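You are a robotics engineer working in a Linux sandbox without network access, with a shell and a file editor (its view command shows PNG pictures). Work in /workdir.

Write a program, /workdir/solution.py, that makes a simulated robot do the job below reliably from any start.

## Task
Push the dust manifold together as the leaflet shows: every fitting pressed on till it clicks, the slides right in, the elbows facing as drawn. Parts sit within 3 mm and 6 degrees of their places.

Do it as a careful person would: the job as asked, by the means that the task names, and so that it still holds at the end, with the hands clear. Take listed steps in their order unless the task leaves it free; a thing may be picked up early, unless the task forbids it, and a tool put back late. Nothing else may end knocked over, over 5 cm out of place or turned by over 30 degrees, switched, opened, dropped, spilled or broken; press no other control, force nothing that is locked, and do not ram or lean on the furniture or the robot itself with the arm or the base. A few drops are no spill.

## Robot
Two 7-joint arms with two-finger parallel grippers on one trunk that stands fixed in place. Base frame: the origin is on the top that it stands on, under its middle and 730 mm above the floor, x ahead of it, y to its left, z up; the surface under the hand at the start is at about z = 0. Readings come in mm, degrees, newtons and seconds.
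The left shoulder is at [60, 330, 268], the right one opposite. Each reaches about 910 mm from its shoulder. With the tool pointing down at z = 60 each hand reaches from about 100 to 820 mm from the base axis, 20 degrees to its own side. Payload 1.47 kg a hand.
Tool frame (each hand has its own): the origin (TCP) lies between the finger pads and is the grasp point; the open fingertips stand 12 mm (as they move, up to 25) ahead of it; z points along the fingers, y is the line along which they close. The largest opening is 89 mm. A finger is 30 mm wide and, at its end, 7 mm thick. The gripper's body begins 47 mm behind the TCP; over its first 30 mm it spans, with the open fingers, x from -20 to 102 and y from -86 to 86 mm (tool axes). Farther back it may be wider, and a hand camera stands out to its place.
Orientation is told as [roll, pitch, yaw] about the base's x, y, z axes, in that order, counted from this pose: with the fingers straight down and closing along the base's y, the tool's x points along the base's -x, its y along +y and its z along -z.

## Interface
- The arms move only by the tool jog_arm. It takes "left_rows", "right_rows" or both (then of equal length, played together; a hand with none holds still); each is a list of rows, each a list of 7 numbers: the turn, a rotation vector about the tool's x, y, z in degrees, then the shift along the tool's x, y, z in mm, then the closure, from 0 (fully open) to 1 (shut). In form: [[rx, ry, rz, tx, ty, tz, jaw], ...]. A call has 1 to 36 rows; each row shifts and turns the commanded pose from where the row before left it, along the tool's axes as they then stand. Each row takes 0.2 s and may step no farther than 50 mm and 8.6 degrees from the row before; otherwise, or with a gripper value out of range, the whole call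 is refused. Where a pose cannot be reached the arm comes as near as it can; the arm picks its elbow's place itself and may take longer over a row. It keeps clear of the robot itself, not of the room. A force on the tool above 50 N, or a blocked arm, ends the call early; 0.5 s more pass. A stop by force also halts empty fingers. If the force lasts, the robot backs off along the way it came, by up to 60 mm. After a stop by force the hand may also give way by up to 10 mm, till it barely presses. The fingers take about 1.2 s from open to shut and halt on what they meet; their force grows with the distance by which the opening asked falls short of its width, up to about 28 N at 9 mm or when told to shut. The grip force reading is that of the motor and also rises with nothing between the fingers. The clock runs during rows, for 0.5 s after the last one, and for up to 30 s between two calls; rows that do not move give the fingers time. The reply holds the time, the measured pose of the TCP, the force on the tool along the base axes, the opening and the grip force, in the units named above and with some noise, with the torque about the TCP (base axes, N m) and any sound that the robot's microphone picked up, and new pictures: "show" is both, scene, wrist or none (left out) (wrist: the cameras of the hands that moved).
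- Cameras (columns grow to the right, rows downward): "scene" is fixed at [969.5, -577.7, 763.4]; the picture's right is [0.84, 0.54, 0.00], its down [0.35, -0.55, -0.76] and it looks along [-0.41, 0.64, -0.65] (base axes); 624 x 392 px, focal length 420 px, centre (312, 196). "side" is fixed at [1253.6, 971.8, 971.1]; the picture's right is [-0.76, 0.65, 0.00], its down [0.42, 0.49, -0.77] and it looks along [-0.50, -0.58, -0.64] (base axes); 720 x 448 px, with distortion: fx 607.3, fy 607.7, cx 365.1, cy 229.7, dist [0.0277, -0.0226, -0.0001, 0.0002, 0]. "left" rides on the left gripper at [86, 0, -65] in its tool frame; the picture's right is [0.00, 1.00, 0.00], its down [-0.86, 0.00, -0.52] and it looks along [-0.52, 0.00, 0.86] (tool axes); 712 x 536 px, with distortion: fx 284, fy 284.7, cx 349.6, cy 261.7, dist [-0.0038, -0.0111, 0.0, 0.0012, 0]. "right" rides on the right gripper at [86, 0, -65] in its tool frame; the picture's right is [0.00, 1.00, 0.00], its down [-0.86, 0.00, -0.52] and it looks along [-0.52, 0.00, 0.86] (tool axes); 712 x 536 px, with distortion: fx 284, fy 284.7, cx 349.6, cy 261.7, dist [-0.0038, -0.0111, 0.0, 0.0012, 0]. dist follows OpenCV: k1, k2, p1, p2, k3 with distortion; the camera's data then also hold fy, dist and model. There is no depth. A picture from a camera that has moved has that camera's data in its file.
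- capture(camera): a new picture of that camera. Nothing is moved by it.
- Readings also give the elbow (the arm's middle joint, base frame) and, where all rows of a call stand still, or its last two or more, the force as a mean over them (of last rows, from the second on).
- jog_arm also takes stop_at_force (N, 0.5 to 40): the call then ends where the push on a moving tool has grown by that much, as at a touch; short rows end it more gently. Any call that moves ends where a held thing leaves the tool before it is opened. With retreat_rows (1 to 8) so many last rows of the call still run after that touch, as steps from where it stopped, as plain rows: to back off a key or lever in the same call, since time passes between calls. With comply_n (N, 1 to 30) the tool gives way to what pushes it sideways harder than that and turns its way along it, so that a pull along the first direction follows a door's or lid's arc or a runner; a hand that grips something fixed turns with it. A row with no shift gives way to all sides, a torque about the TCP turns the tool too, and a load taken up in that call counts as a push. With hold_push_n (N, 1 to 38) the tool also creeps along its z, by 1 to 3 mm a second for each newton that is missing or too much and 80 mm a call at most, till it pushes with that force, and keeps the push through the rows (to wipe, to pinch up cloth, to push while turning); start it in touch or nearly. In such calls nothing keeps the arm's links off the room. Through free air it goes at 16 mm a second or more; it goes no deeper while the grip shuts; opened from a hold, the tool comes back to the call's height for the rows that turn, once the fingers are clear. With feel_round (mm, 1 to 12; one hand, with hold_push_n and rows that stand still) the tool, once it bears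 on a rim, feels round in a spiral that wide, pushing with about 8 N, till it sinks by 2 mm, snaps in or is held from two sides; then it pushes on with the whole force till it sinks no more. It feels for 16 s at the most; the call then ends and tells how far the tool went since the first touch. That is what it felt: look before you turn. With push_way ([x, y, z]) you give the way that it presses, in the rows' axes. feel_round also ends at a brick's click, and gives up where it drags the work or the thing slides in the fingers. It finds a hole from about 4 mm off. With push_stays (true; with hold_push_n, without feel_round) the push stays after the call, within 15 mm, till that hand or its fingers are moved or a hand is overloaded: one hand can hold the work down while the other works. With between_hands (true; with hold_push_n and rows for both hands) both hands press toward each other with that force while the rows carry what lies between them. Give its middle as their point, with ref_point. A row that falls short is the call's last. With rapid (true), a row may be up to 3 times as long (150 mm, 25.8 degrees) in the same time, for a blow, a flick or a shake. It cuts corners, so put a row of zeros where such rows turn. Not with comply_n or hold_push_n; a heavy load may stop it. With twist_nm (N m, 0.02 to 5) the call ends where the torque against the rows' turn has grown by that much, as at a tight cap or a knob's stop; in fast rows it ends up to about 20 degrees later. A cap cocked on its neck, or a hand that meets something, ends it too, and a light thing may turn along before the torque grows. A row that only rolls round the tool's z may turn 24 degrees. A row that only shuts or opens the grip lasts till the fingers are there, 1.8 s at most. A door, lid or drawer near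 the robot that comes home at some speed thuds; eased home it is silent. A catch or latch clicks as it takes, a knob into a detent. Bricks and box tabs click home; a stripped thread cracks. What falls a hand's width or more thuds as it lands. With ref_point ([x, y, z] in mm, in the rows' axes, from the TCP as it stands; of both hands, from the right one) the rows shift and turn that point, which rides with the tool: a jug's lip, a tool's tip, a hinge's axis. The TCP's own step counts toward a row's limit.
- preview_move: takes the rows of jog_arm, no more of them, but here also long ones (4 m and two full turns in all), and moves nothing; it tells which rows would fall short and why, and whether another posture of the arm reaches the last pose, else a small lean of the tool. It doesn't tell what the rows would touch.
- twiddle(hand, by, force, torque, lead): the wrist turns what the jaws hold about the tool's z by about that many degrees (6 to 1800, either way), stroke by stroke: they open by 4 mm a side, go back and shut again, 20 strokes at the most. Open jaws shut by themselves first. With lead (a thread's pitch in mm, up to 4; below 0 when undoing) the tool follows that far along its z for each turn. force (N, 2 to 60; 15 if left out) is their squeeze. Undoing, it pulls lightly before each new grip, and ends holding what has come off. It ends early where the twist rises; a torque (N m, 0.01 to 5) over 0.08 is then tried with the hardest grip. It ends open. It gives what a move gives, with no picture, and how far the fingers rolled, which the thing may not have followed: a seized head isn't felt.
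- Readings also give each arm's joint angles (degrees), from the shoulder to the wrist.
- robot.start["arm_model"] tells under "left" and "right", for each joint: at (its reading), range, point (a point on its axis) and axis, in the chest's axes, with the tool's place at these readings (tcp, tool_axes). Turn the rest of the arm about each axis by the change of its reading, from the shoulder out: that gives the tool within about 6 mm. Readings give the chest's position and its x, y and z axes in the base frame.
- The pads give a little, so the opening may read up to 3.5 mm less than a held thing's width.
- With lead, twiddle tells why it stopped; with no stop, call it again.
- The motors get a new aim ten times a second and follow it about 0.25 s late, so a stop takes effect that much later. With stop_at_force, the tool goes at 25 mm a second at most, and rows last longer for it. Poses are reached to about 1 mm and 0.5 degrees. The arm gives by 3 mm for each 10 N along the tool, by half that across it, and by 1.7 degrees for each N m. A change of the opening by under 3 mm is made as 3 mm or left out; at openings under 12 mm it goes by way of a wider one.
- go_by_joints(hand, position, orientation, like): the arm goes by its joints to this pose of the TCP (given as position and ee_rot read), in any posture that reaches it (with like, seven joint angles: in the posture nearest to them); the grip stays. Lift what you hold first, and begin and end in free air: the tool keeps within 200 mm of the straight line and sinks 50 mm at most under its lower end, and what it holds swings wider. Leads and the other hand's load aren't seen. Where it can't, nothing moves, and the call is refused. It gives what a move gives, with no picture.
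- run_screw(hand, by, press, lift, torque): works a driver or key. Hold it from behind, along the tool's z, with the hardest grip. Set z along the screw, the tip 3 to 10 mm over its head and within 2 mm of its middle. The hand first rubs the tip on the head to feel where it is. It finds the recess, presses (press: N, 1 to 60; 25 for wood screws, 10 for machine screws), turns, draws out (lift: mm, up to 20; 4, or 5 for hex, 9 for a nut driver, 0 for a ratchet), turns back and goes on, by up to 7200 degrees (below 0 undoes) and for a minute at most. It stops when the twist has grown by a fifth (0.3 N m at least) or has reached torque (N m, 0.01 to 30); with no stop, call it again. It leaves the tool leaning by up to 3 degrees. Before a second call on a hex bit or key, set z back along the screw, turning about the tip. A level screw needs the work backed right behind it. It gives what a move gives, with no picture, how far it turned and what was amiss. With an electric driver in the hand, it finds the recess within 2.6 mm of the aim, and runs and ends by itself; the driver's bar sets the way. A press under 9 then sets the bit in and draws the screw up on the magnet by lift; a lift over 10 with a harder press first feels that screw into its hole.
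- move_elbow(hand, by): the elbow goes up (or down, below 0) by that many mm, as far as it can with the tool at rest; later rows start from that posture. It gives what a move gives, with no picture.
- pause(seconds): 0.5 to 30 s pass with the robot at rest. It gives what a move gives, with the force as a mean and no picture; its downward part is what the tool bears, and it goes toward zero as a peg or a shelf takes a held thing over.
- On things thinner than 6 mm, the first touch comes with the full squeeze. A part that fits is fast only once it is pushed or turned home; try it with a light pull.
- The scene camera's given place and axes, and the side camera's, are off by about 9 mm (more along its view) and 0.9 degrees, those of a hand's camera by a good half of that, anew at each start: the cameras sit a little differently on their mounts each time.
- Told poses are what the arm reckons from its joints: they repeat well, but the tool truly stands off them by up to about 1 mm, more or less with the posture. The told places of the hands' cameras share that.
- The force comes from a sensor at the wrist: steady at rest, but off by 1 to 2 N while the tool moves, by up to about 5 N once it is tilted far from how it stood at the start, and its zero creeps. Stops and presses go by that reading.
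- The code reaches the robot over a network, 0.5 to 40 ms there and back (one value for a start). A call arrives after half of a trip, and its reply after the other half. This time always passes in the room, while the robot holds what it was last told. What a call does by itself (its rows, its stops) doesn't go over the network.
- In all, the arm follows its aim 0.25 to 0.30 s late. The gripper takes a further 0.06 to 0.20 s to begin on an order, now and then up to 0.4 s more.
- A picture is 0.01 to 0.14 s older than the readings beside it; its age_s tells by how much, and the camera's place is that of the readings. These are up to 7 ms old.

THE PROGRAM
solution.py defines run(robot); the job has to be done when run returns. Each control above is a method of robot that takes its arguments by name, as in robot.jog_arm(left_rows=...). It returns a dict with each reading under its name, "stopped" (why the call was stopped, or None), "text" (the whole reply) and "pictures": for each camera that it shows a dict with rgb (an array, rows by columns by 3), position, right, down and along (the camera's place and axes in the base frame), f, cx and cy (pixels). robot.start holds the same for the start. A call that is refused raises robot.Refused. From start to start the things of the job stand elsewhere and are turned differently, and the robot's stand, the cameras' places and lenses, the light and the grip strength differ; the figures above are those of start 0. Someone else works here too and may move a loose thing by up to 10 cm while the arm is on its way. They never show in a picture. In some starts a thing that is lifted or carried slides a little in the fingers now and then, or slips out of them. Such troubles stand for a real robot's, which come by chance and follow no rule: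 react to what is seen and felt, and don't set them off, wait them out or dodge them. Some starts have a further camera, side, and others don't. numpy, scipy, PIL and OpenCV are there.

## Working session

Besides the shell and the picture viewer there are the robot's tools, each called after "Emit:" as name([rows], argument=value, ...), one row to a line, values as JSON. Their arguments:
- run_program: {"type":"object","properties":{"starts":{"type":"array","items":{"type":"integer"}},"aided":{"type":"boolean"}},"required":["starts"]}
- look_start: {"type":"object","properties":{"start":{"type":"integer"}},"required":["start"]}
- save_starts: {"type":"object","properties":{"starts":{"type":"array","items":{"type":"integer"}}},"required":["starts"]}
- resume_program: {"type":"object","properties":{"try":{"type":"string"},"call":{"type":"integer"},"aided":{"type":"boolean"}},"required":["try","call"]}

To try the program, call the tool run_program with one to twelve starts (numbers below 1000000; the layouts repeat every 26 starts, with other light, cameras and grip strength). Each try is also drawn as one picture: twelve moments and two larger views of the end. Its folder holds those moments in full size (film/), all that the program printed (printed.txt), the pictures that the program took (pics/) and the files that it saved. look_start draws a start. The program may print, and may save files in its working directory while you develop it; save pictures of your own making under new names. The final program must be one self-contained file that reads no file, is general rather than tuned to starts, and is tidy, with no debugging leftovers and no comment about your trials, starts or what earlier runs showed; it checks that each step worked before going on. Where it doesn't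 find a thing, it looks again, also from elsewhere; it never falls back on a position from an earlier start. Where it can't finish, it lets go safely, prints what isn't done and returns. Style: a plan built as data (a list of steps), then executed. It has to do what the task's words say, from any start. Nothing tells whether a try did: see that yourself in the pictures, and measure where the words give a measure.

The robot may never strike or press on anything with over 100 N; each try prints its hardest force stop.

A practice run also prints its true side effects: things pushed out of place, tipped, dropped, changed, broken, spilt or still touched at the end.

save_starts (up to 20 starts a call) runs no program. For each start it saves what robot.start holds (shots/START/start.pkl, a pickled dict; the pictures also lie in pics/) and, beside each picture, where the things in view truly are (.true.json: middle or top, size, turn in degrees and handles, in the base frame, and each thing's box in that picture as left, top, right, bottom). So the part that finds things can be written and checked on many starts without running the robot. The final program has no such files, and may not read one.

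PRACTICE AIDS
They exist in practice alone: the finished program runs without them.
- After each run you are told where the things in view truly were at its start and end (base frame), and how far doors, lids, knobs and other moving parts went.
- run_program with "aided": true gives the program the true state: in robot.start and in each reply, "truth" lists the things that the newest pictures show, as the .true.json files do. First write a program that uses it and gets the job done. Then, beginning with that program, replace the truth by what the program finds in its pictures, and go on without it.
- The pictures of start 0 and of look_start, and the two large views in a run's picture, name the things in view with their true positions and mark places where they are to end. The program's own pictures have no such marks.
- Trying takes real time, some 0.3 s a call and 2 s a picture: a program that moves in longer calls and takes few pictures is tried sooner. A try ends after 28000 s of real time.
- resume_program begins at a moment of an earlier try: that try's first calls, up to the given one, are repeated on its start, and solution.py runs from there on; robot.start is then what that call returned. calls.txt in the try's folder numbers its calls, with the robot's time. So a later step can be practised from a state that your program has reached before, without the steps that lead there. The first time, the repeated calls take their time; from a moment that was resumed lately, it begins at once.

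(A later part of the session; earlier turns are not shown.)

Emit:
run_program(starts=[150,151,152,155], aided=true)

```text
start 150: the program ran to its end; ended at 1356 s after 936 calls; force stops 0; side effects: none; picture: runs/023_start150/film.png
truly, at the start (base frame, mm): dust manifold chamber middle [540.0, 270.0, 39.0], turned 92.0 degrees; red gate slide middle [647.0, 41.0, 20.0], turned 87.0 degrees; yellow gate slide middle [669.0, -115.0, 20.0], turned 52.0 degrees; blue gate slide middle [666.0, -22.0, 20.0], turned -114.0 degrees; red blast gate middle [538.0, -38.0, 31.0], turned 87.0 degrees; large riser pipe middle [720.0, 517.0, 27.0], turned -38.0 degrees; large pipe elbow middle [538.0, 725.0, 20.0], turned -32.0 degrees; yellow blast gate middle [505.0, 54.0, 31.0], turned -107.0 degrees; medium riser pipe middle [400.0, 500.0, 25.0], turned 104.0 degrees; medium pipe elbow middle [598.0, 522.0, 37.0], turned 91.0 degrees; blue blast gate middle [588.0, -151.0, 31.0], turned 155.0 degrees; small riser pipe middle [640.0, 576.0, 24.0], turned 15.0 degrees; small pipe elbow middle [624.0, 649.0, 23.0], turned 87.0 degrees; green blanking cap middle [386.0, -152.0, 16.0], turned -121.0 degrees; vacuum hose adaptor middle [429.0, -32.0, 31.0], turned 16.0 degrees; manifold leaflet middle [253.0, 294.0, 133.0], turned 89.0 degrees
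truly, at the end (base frame, mm): dust manifold chamber middle [540.0, 270.0, 39.0], turned 91.0 degrees; red gate slide middle [597.0, 171.0, 93.0], turned 91.0 degrees; yellow gate slide middle [595.0, 276.0, 93.0], turned 91.0 degrees; blue gate slide middle [593.0, 376.0, 93.0], turned 91.0 degrees; red blast gate middle [584.0, 171.0, 85.0], turned 91.0 degrees; large riser pipe middle [584.0, 171.0, 134.0], turned -162.0 degrees; large pipe elbow middle [585.0, 165.0, 195.0], turned 92.0 degrees; yellow blast gate middle [582.0, 276.0, 85.0], turned 92.0 degrees; medium riser pipe middle [582.0, 276.0, 127.0], turned -120.0 degrees; medium pipe elbow middle [588.0, 276.0, 176.0], turned 91.0 degrees; blue blast gate middle [579.0, 376.0, 85.0], turned 92.0 degrees; small riser pipe middle [579.0, 376.0, 119.0], turned 92.0 degrees; small pipe elbow middle [579.0, 381.0, 157.0], turned 91.0 degrees; green blanking cap middle [489.0, 218.0, 74.0], turned -30.0 degrees; vacuum hose adaptor middle [486.0, 328.0, 96.0], turned -60.0 degrees

start 151: the program ran to its end; ended at 1672 s after 1148 calls; force stops 0; side effects: none; picture: runs/023_start151/film.png
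truly, at the start (base frame, mm): dust manifold chamber middle [503.0, 277.0, 39.0], turned 92.0 degrees; red gate slide middle [659.0, 79.0, 20.0], turned 33.0 degrees; yellow gate slide middle [564.0, -170.0, 17.0], turned 160.0 degrees; blue gate slide middle [650.0, -7.0, 20.0], turned 74.0 degrees; red blast gate middle [545.0, -25.0, 31.0], turned 90.0 degrees; large riser pipe middle [567.0, 528.0, 31.0], turned 10.0 degrees; large pipe elbow middle [475.0, 692.0, 29.0], turned -117.0 degrees; yellow blast gate middle [545.0, 60.0, 31.0], turned 90.0 degrees; medium riser pipe middle [390.0, 545.0, 23.0], turned 109.0 degrees; medium pipe elbow middle [638.0, 554.0, 26.0], turned -68.0 degrees; blue blast gate middle [367.0, -180.0, 21.0], turned 131.0 degrees; small riser pipe middle [584.0, 829.0, 15.0], turned 64.0 degrees; small pipe elbow middle [690.0, 701.0, 23.0], turned -120.0 degrees; green blanking cap middle [445.0, 35.0, 19.0], turned 90.0 degrees; vacuum hose adaptor middle [456.0, -41.0, 31.0], turned 163.0 degrees; blast gate board middle [550.0, -25.0, 5.0], turned 90.0 degrees
truly, at the end (base frame, mm): dust manifold chamber middle [503.0, 277.0, 39.0], turned 92.0 degrees; red gate slide middle [561.0, 180.0, 93.0], turned 92.0 degrees; yellow gate slide middle [558.0, 284.0, 93.0], turned 91.0 degrees; blue gate slide middle [555.0, 384.0, 93.0], turned 92.0 degrees; red blast gate middle [548.0, 179.0, 85.0], turned 92.0 degrees; large riser pipe middle [548.0, 179.0, 134.0], turned 156.0 degrees; large pipe elbow middle [548.0, 173.0, 195.0], turned 91.0 degrees; yellow blast gate middle [545.0, 284.0, 85.0], turned 92.0 degrees; medium riser pipe middle [545.0, 284.0, 127.0], turned -118.0 degrees; medium pipe elbow middle [550.0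, 284.0, 176.0], turned 95.0 degrees; blue blast gate middle [541.0, 384.0, 85.0], turned 93.0 degrees; small riser pipe middle [541.0, 384.0, 119.0], turned -86.0 degrees; small pipe elbow middle [541.0, 390.0, 157.0], turned 92.0 degrees; green blanking cap middle [452.0, 226.0, 73.0], turned 170.0 degrees; vacuum hose adaptor middle [449.0, 336.0, 96.0], turned 91.0 degrees

start 152: the program ran to its end; ended at 1337 s after 900 calls; force stops 0; side effects: none; picture: runs/023_start152/film.png
truly, at the start (base frame, mm): dust manifold chamber middle [427.0, -20.0, 39.0], turned 96.0 degrees; red gate slide middle [605.0, -295.0, 20.0], turned -122.0 degrees; yellow gate slide middle [612.0, -393.0, 17.0], turned -1.0 degrees; blue gate slide middle [539.0, -378.0, 20.0], turned 88.0 degrees; red blast gate middle [443.0, -344.0, 31.0], turned -75.0 degrees; large riser pipe middle [345.0, 221.0, 31.0], turned 107.0 degrees; large pipe elbow middle [450.0, 339.0, 41.0], turned 90.0 degrees; yellow blast gate middle [316.0, -312.0, 31.0], turned 172.0 degrees; medium riser pipe middle [466.0, 420.0, 23.0], turned 23.0 degrees; medium pipe elbow middle [523.0, 202.0, 27.0], turned 79.0 degrees; blue blast gate middle [418.0, -449.0, 31.0], turned 13.0 degrees; small riser pipe middle [532.0, 327.0, 24.0], turned 11.0 degrees; small pipe elbow middle [545.0, 426.0, 14.0], turned 67.0 degrees; green blanking cap middle [503.0, -446.0, 19.0], turned 70.0 degrees; vacuum hose adaptor middle [345.0, -450.0, 31.0], turned 177.0 degrees; blast gate board middle [447.0, -375.0, 5.0], turned 88.0 degrees
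truly, at the end (base frame, mm): dust manifold chamber middle [427.0, -20.0, 39.0], turned 96.0 degrees; red gate slide middle [491.0, -114.0, 93.0], turned 96.0 degrees; yellow gate slide middle [481.0, -10.0, 93.0], turned 96.0 degrees; blue gate slide middle [471.0, 89.0, 93.0], turned 96.0 degrees; red blast gate middle [478.0, -116.0, 85.0], turned 96.0 degrees; large riser pipe middle [478.0, -116.0, 134.0], turned 167.0 degrees; large pipe elbow middle [479.0, -121.0, 195.0], turned 96.0 degrees; yellow blast gate middle [468.0, -11.0, 85.0], turned 96.0 degrees; medium riser pipe middle [468.0, -11.0, 127.0], turned -114.0 degrees; medium pipe elbow middle [474.0, -11.0, 176.0], turned 96.0 degrees; blue blast gate middle [458.0, 88.0, 85.0], turned 95.0 degrees; small riser pipe middle [458.0, 88.0, 119.0], turned -113.0 degrees; small pipe elbow middle [457.0, 94.0, 157.0], turned 97.0 degrees; green blanking cap middle [380.0, -75.0, 73.0], turned -180.0 degrees; vacuum hose adaptor middle [369.0, 34.0, 96.0], turned -114.0 degrees

start 155: the program ran to its end; ended at 1383 s after 907 calls; force stops 0; side effects: none; picture: runs/023_start155/film.png
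truly, at the start (base frame, mm): dust manifold chamber middle [496.0, 156.0, 39.0], turned -8.0 degrees; red gate slide middle [666.0, -149.0, 18.0], turned -6.0 degrees; yellow gate slide middle [637.0, -263.0, 20.0], turned -61.0 degrees; blue gate slide middle [594.0, -183.0, 20.0], turned 87.0 degrees; red blast gate middle [384.0, -249.0, 31.0], turned 120.0 degrees; large riser pipe middle [574.0, 394.0, 31.0], turned -80.0 degrees; large pipe elbow middle [461.0, 374.0, 29.0], turned 64.0 degrees; yellow blast gate middle [502.0, -94.0, 31.0], turned 87.0 degrees; medium riser pipe middle [484.0, 313.0, 26.0], turned -105.0 degrees; medium pipe elbow middle [552.0, 301.0, 27.0], turned -123.0 degrees; blue blast gate middle [592.0, -101.0, 31.0], turned 107.0 degrees; small riser pipe middle [440.0, 605.0, 15.0], turned -72.0 degrees; small pipe elbow middle [642.0, 472.0, 23.0], turned 168.0 degrees; green blanking cap middle [386.0, -139.0, 19.0], turned -28.0 degrees; vacuum hose adaptor middle [516.0, -264.0, 31.0], turned -45.0 degrees; manifold leaflet middle [201.0, 60.0, 133.0], turned 93.0 degrees
truly, at the end (base frame, mm): dust manifold chamber middle [496.0, 156.0, 39.0], turned -8.0 degrees; red gate slide middle [389.0, 116.0, 93.0], turned -8.0 degrees; yellow gate slide middle [493.0, 101.0, 93.0], turned -8.0 degrees; blue gate slide middle [592.0, 85.0, 93.0], turned -8.0 degrees; red blast gate middle [391.0, 129.0, 85.0], turned -8.0 degrees; large riser pipe middle [391.0, 129.0, 134.0], turned -92.0 degrees; large pipe elbow middle [385.0, 130.0, 195.0], turned -10.0 degrees; yellow blast gate middle [494.0, 113.0, 85.0], turned -8.0 degrees; medium riser pipe middle [494.0, 113.0, 127.0], turned -99.0 degrees; medium pipe elbow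 middle [493.0, 108.0, 176.0], turned -9.0 degrees; blue blast gate middle [593.0, 99.0, 85.0], turned -8.0 degrees; small riser pipe middle [593.0, 99.0, 119.0], turned 68.0 degrees; small pipe elbow middle [599.0, 98.0, 157.0], turned -9.0 degrees; green blanking cap middle [454.0, 215.0, 73.0], turned 94.0 degrees; vacuum hose adaptor middle [563.0, 198.0, 96.0], turned -84.0 degrees
```

```bash
cd /workdir; ls; cat ov.sh; cat build.sh; wc -l src/*.py
```

```text
Ml.pkl
Mr.pkl
all.txt
base.py
build.sh
dev.py
dev_head.py
devfit.py
e1.py
e2.py
e3.py
e4.py
e5.py
e6.py
e7.py
ed.py
h1.py
h2.py
h3.py
h4.py
jump.py
lg.py
m1.py
m2.py
m3.py
m4.py
m5.py
mock.py
o0
o0.pkl
o1
o1.pkl
only0.py
only2.py
ov.sh
p1.py
pics
runs
shots
show.py
solution.py
src
start0
t1.py
t10.py
t11.py
t12.py
t13.py
t14.py
t15.py
t16.py
t17.py
t18.py
t19.py
t2.py
t20.py
t21.py
t22.py
t23.py
t24.py
t25.py
t26.py
t27.py
t28.py
t29.py
t3.py
t30.py
t31.py
t32.py
t33.py
t34.py
t35.py
t36.py
t4.py
t5.py
t6.py
t7.py
t8.py
t9.py
tools.py
v
world
x1.py
#!/bin/sh
# overview of a run: only what went amiss
for d in /workdir/runs/$1*; do echo "== $(basename $d)"; python - "$d" <<'P'
import sys,re
cur=None; out=[]
for i,l in enumerate(open(sys.argv[1]+'/log.txt'),1):
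    s=l.strip()
    if s.startswith('> fit '): cur=s[6:]; out.append([i,cur,[]]); continue
    if not out:
        if 'MISSING' in s or 'HALT' in s: print('  survey:',s[:90])
        m=re.match(r'(\w+ ?\w*) err \[(.*?)\]',s)
        if m and max(abs(float(x)) for x in m.group(2).split())>4: print('  survey:',s[:70])
        continue
    e=out[-1][2]
    if 'HALT' in s: e.append('%d HALT %s'%(i,re.sub(r' -?\d\.\d\d| nan','',s[8:])[:75]))
    elif s.startswith('< next_move'):
        t=re.sub(r' ?cpu.*','',s[12:].strip()); e.append(t)
    elif s.startswith(('> press_home','> push_on','> make_room','> tour')): e.append(s[2:])
    elif 'feel=' in s: e.append('feel')
    elif s.startswith('< confirm') and 'False' in s: e.append('%d unconfirmed'%i)
    elif s.startswith('< inspect'):
        m=re.search(r'([\d.]+|inf) mm ([\d.]+|inf) deg',s)
        if float(m.group(1))>1.8 or float(m.group(2))>2.5: e.append('%d insp %s/%s'%(i,*m.groups()))
    elif re.search('STOP.*(50 N|above|blocked|exceed)',s): e.append('%d BIGFORCE'%i)
    elif s.startswith(('Not done','real','Traceback','The mani')): out.append([i,s[:110],['']])
for i,c,e in out:
    if len(e)>1 or (e and (e[0]=='' or not re.match(r'[0-6]\.\d [lr]\S+ [lr]\S+$',e[0]))): print(' ',i,c,'|',' ; '.join(e)[:int(sys.argv[2]) if len(sys.argv)>2 else 420])
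P
done
#!/bin/sh
cd /workdir
if [ "$1" = final ]; then cat src/*.py > solution.py; else cat src/*.py dev_head.py $@ > solution.py; fi
python -c "import ast;ast.parse(open('solution.py').read())" && wc -l solution.py
   110 src/a_geometry.py
   196 src/b_shapes.py
   181 src/c_things.py
   186 src/d_body.py
   320 src/e_arm.py
   240 src/f_vision.py
   130 src/g_find.py
   321 src/h_bench.py
   303 src/i_plan.py
   444 src/j_job.py
  2431 total
```

```bash
cd /workdir; ./ov.sh 023 150 | head -250
```

```text
== 023_start150
  133 cap | 1.5 l42/18 l42/0 ; press_home
  245 blue gate | 1.3 l41/15 l41/15 ; 276 HALT check_grasp the blue gate slipped out of the fingers ; 2.7 l41/15 l41/15 ; 301 HALT sighting the blue gate is not where it was ; 3.5 l41/15 l41/15
  941 large riser | 3.6 l40/5 l40/47 r40/58 r40/45
  1049 small elbow | 7.8 l32/1 l32/34 r28/41 r28/52 ; 1085 HALT sighting the small elbow is not where it was ; 5.1 r32/23 r32/44 l28/47 l28/0 ; press_home
  1226 medium elbow | 1.6 l50/1 l50/0 ; 1258 BIGFORCE
  1369 The manifold is complete. | 
  1370 real 1406 cpu 208 calls 925 pics 174 | 
== 023_start151
  207 blue gate | 4.0 r41/28 r41/77 l41/73 l41/0
  539 yellow slide | 2.9 l14/6 l14/15 ; 721 HALT slide_in the yellow slide does not go into its slot ; 5.2 l14/0 l14/0
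  922 small riser | 12.6 l54/30 l54/61 r25/67 r25/45
  1153 small elbow | 8.7 l32/20 l32/68 r28/41 r28/61 ; press_home
  1298 medium elbow | 5.7 l39/15 l39/62 r50/71 r50/30 ; 1344 HALT hand_over the medium elbow could not be gripped ; 5.9 l39/18 l39/58 r50/85 r50/30 ; 1399 HALT hand_over the medium elbow could not be gripped ; 5.9 l39/28 l39/84 r35/87 r35/33 ; press_home
  1536 large elbow | 3.8 l47/4 l47/53 r43/66 r43/15 ; press_home
  1658 The manifold is complete. | 
  1659 real 1786 cpu 193 calls 1136 pics 205 | 
== 023_start152
  65 adaptor | 3.7 r52/25 r52/49 l36/58 l36/15
  931 small elbow | 5.2 l32/1 l32/58 r28/49 r28/0 ; 1021 insp 1.9/0.8 ; press_home
  1053 medium elbow | 3.8 l39/5 l39/53 r35/67 r35/0 ; press_home
  1179 large elbow | 2.6 l58/15 l58/15 ; 1207 HALT seat the large elbow has slid in the fingers ; 2.3 r43/0 r43/0 ; press_home
  1315 The manifold is complete. | 
  1316 real 1328 cpu 176 calls 896 pics 169 | 
== 023_start155
  survey: red slide err [-273.1 -105.6   13.4] tilt 179.4/19 yaw 30.0/-6.0
  355 red gate | 3.9 l40/15 l40/15 ; 379 HALT sighting the red gate is not where it was ; 4.4 r40/30 r40/30
  626 red slide | 636 unconfirmed ; 2.4 r14/24 r14/15
  728 small riser | 6.0 l25/5 l25/90 ; press_home
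  956 small elbow | 5.7 l32/11 l32/59 r28/48 r28/33
  1062 medium elbow | 3.6 l39/13 l39/61 r35/46 r35/15 ; press_home ; press_home
  1203 large elbow | 4.2 l47/12 l47/53 r43/78 r43/21 ; press_home
  1325 The manifold is complete. | 
  1326 real 1320 cpu 147 calls 906 pics 178 | 
```

```bash
cd /workdir; cat lg.py; ls runs/023_start150; python lg.py 023_start150 133 245 x 200 | head -130
```

```text
import sys,re
d,a,b=sys.argv[1],int(sys.argv[2]),int(sys.argv[3]); full=len(sys.argv)>4
import glob
L=open(glob.glob(f'/workdir/runs/*{d}/log.txt')[0]).read().split('\n')
for i,l in enumerate(L[a-1:b],a):
    s=l.strip()
    if s.startswith('>') and re.match(r'> (check_grasp|manifold_in|sighting|inspect|call_helper|next_move|find_slot)',s): continue
    if s.startswith('.') and not full and not re.search('STOP|heard',s): continue
    s=re.sub(r'stopped in row (\d+) \((left|right) hand\): ',r'r\1 ',s)
    s=re.sub(r'the force on the tool changed by as much as was asked; the commanded pose is now the measured (pose|one)','force',s)
    s=re.sub(r'the force on the tool changed by as much as was asked; the commanded pose now lies on the row.s line, as far along as the tool got','force',s)
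    s=s.replace('; the commanded pose is now the measured one','')
    m=re.search(r'STOP (.{6,}?) ',s)
    if m and s.count(m.group(1))>1: s=s[:s.rindex(m.group(1))]
    s=s.replace(', ',' ').replace('  ',' ')
    print(i,s[:int(sys.argv[5]) if len(sys.argv)>5 else 200])
calls.txt
film
film.png
log.txt
pics
printed.txt
solution.py
states.pkl
133 > fit cap
134 > confirm cap
135 . #92 168s go_ l [374.3 175.6 789.0] F [0.9 0.6 1.4] w 46.8 dq 3
136 . #93 171s go_ r [416.0 37.6 344.9] F [0.2 0.7 -0.2] w 88.8 dq 1
137 . #94 172s go_ r [374.8 -79.6 122.0] F [0.2 0.7 0.4] w 88.8 dq 3
138 . #95 PIC 30 right
139 . #96 174s go_ r [672.5 -24.2 264.3] F [0.1 0.4 -0.6] w 88.8 dq 1
140 . #97 177s go_ r [468.9 -191.6 102.3] F [0.0 0.4 0.1] w 88.8 dq 0
141 . #98 PIC 31 right
142 < confirm 0.65 True err [-1.7 2.2 -0.1] tilt 17.7/17 yaw -2.3/-121.0
144 < next_move 1.5 l42/18 l42/0 cpu 3
145 > pick_up
146 . #99 182s go_ r [573.7 -200.0 446.2] F [-0.1 0.4 0.1] w 88.8 dq 3
147 . #100 185s go_ r [407.2 -269.0 787.0] F [-0.2 0.4 -0.4] w 88.8 dq 3
148 . #101 186s jog l [375.2 175.6 788.4] F [1.1 0.6 1.6] w 53.5
149 . #102 187s go_ l [508.4 -57.3 481.0] F [0.3 -0.7 0.2] w 53.5 dq 1
150 . #103 188s go_ l [366.7 -167.3 94.4] F [-0.3 0.0 0.7] w 53.5 dq 0
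152 . #104 PIC 32 left
153 < sighting 0.25 0.68 [ 1.3 2.8 -2.3] [-0.5 -0.6 0. ]
154 . #105 190s jog l [372.7 -165.8 72.8] F [0.1 0.2 0.7] w 53.5 stop=6
155 . #106 192s jog l [377.4 -161.5 54.4] F [0.2 -0.1 0.7] w 53.5 stop=6
156 . #107 194s jog l [380.2 -157.2 39.1] F [-0.1 0.3 1.1] w 53.5 stop=6
157 . #108 196s jog l [383.0 -156.8 30.6] F [0.2 0.3 0.8] w 53.5 stop=6
158 . #109 197s jog l [382.9 -156.8 30.7] F [0.3 0.1 1.1] w 42.0
159 . #110 198s jog l [382.9 -156.5 34.0] F [0.3 0.2 0.7] w 42.0
160 . #111 200s jog l [382.7 -156.7 100.5] F [0.4 0.4 0.4] w 42.0
162 . #112 PIC 33 left
163 < check_grasp 0.52 0.52 [0.5 0.5 0. ] [-0.1 -0.7 -0. ] err [-0.1 -0.7 -3. ] tilt 16.4/18 yaw -135.1/-121.0
164 > seat
165 . #113 202s go_ l [488.5 219.9 161.0] F [0.6 -0.2 0.1] w 42.0 dq 2
166 . #114 205s jog l [489.5 219.5 116.1] F [0.4 -0.2 0.1] w 42.0 stop=5
168 . #115 211s go_ r [523.2 92.9 154.7] F [0.0 0.5 -0.2] w 88.8 dq 1
169 < call_helper angle 94
170 > press_on
172 . #116 PIC 34 left
173 . #117 PIC 35 right
175 < manifold_in 0.45 0.60 seat [ 2.3 -1.8 0.1] tilt 0.1
176 < check_grasp 0.45 0.60 0.47 0.47 0.26 0.28 0.53 0.53 [-0.7 0.5 3.4] [ 0.7 -0.1 0. ] err [ 1. -1.2 -1.4] tilt 0.8/0 yaw -43.9/-30.0
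177 . #118 213s jog l [490.8 216.9 114.4] F [0.2 -0.5 0.1] w 42.0 stop=5
179 . #119 PIC 36 left
180 . #120 PIC 37 right
182 < manifold_in 0.46 0.61 seat [ 2.3 -1.9 -0. ] tilt 0.1
183 < check_grasp 0.46 0.61 0.51 0.51 0.49 0.54 0.54 [ 0.  0.1 -0. ] [-0.1 -0.4 0. ] err [ 1.3 -0.8 -1.5] tilt 0.7/1 yaw -43.8/-30.0
184 . #121 214s jog l [491.2 217.3 113.9] F [0.4 -0.3 0.0] w 42.0 stop=5
185 . #122 215s jog l [491.4 217.3 109.9] F [0.5 -0.1 0.1] w 42.0 stop=4
186 . #123 216s jog l [490.7 216.0 106.1] F [0.6 0.0 0.0] w 42.0 stop=4
187 . #124 217s jog l [491.1 217.6 104.7] F [0.5 -0.1 0.1] w 42.0 stop=4
188 . #125 221s jog l [491.0 217.5 90.6] F [0.8 -0.3 -0.1] w 42.0 stop=4
189 . #126 222s jog l [491.2 217.3 89.4] F [1.1 -0.9 0.2] w 42.0
190 . #127 222s jog l [491.2 217.3 88.3] F [0.9 -0.6 0.1] w 42.0
191 . #128 223s jog l [491.4 217.4 87.9] F [0.5 0.0 1.7] w 42.0
192 . #129 224s jog l [491.5 217.3 87.9] F [-0.2 0.0 3.0] w 42.0
193 . #130 225s jog l [491.6 217.3 87.9] F [-1.1 0.3 4.9] w 42.0
194 . #131 225s jog l [491.7 217.3 87.8] F [-1.7 -0.8 6.6] w 42.0
195 . #132 226s jog l [491.3 217.3 87.9] F [0.4 -0.1 0.9] w 42.0
196 . #133 227s jog l [491.9 217.2 87.6] F [-1.1 0.2 4.6] w 42.0
197 . #134 228s jog l [491.8 217.2 87.5] F [-1.0 -0.4 7.7] w 42.0
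198 . #135 229s jog l [491.9 217.2 87.5] F [-4.4 0.6 14.1] w 42.0
199 . #136 230s jog l [491.8 217.3 87.5] F [-2.6 0.8 18.1] w 42.0
200 . #137 231s jog l [491.8 217.3 87.5] F [-4.7 1.3 22.4] w 42.0
201 . #138 232s jog l [491.7 217.3 87.5] F [-4.1 1.0 25.0] w 42.0
202 . #139 233s jog l [491.7 217.3 87.4] F [-2.2 0.2 25.5] w 42.0
203 . #140 233s jog l [491.6 217.4 87.4] F [-1.2 0.9 26.8] w 42.0
204 . #141 234s jog l [491.6 217.4 87.4] F [-1.6 -0.3 28.3] w 42.0
205 . #142 235s jog l [491.6 217.4 87.4] F [-0.6 0.5 29.7] w 42.0
206 . #143 236s jog l [491.6 217.4 87.4] F [-1.6 0.8 31.7] w 42.0
207 . #144 237s jog l [490.8 217.3 87.8] F [0.2 -0.4 1.3] w 42.0
209 . #145 PIC 38 left
210 . #146 PIC 39 right
212 < manifold_in 0.43 0.62 seat [ 2.1 -1.9 0.3] tilt 0.1
213 < check_grasp 0.43 0.62 0.57 0.53 0.61 [-0.4 0.2 0. ] [ 0.1 -0.2 0. ] err [ 1.3 -0.9 -1. ] tilt 1.5/1 yaw -43.7/-30.0
214 . #147 238s jog l [490.9 217.4 87.7] F [0.5 -0.3 0.3] w 53.5
215 . #148 239s jog l [491.0 217.4 87.8] F [0.5 -0.2 0.3] w 53.5 stop=8
216 . #149 242s jog l [491.8 217.0 152.8] F [0.3 -0.3 0.2] w 53.5 stop=8
217 . #150 PIC 40 left
218 . #151 PIC 41 right
221 < manifold_in 0.57 0.60 seat [ 2.2 -1.6 0.3] tilt 0.1
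222 < inspect 0.57 0.60 0.63 0.64 0.6 mm 0.2 deg [ 0.6 -0.1 -0.1] err [-1.  1. -1.1] tilt 0.2/0 yaw -43.5/-30.0
223 > press_home
224 . #152 245s go_ r [388.5 -203.4 787.8] F [-0.1 0.8 -0.7] w 88.8 dq 2
225 . #153 247s jog l [491.6 217.2 152.5] F [0.4 -0.5 0.2] w 13.7
226 . #154 247s go_ l [487.3 219.6 172.9] F [0.5 -0.3 0.1] w 13.7 dq 0
227 . #155 PIC 42 left
229 < manifold_in 0.54 seat [-0.1 -0.  0.3] tilt 0.1
230 . #156 250s jog l [490.0 218.4 148.4] F [0.5 -0.4 0.4] w 13.7 stop=5
231 . #157 252s jog l [490.2 218.3 127.7] F [0.6 -0.6 0.3] w 13.7 stop=5
232 . #158 253s jog l [490.7 218.2 117.0] F [0.6 -0.4 0.4] w 13.7 stop=5
233 . #159 255s jog l [490.9 218.1 110.0] F [0.2 -0.3 0.9] w 13.7 stop=4 STOP r8 force heard: snap 
234 . #160 256s jog l [491.0 218.1 110.0] F [0.4 -0.3 0.5] w 13.7
235 . #161 259s jog l [488.3 219.1 172.5] F [0.4 -0.5 0.1] w 13.7 stop=8
236 . #162 260s go_ l [516.3 248.8 195.8] F [1.2 -0.4 0.3] w 13.7 dq 3
237 . #163 PIC 43 left
238 . #164 266s go_ l [499.1 175.9 193.9] F [0.1 0.4 0.9] w 13.7 dq 5
239 . #165 PIC 44 left
242 < manifold_in 0.54 0.55 seat [0.1 0. 0.6] tilt 0.1
243 < inspect 0.54 0.55 0.65 0.66 0.6 mm 0.4 deg [ 0.3 -0.5 -0.1] err [ 0.9 0.6 -1.1] tilt 0.4/0 yaw -43.4/-30.0
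244 < fit  cpu 7
245 > fit blue gate
```

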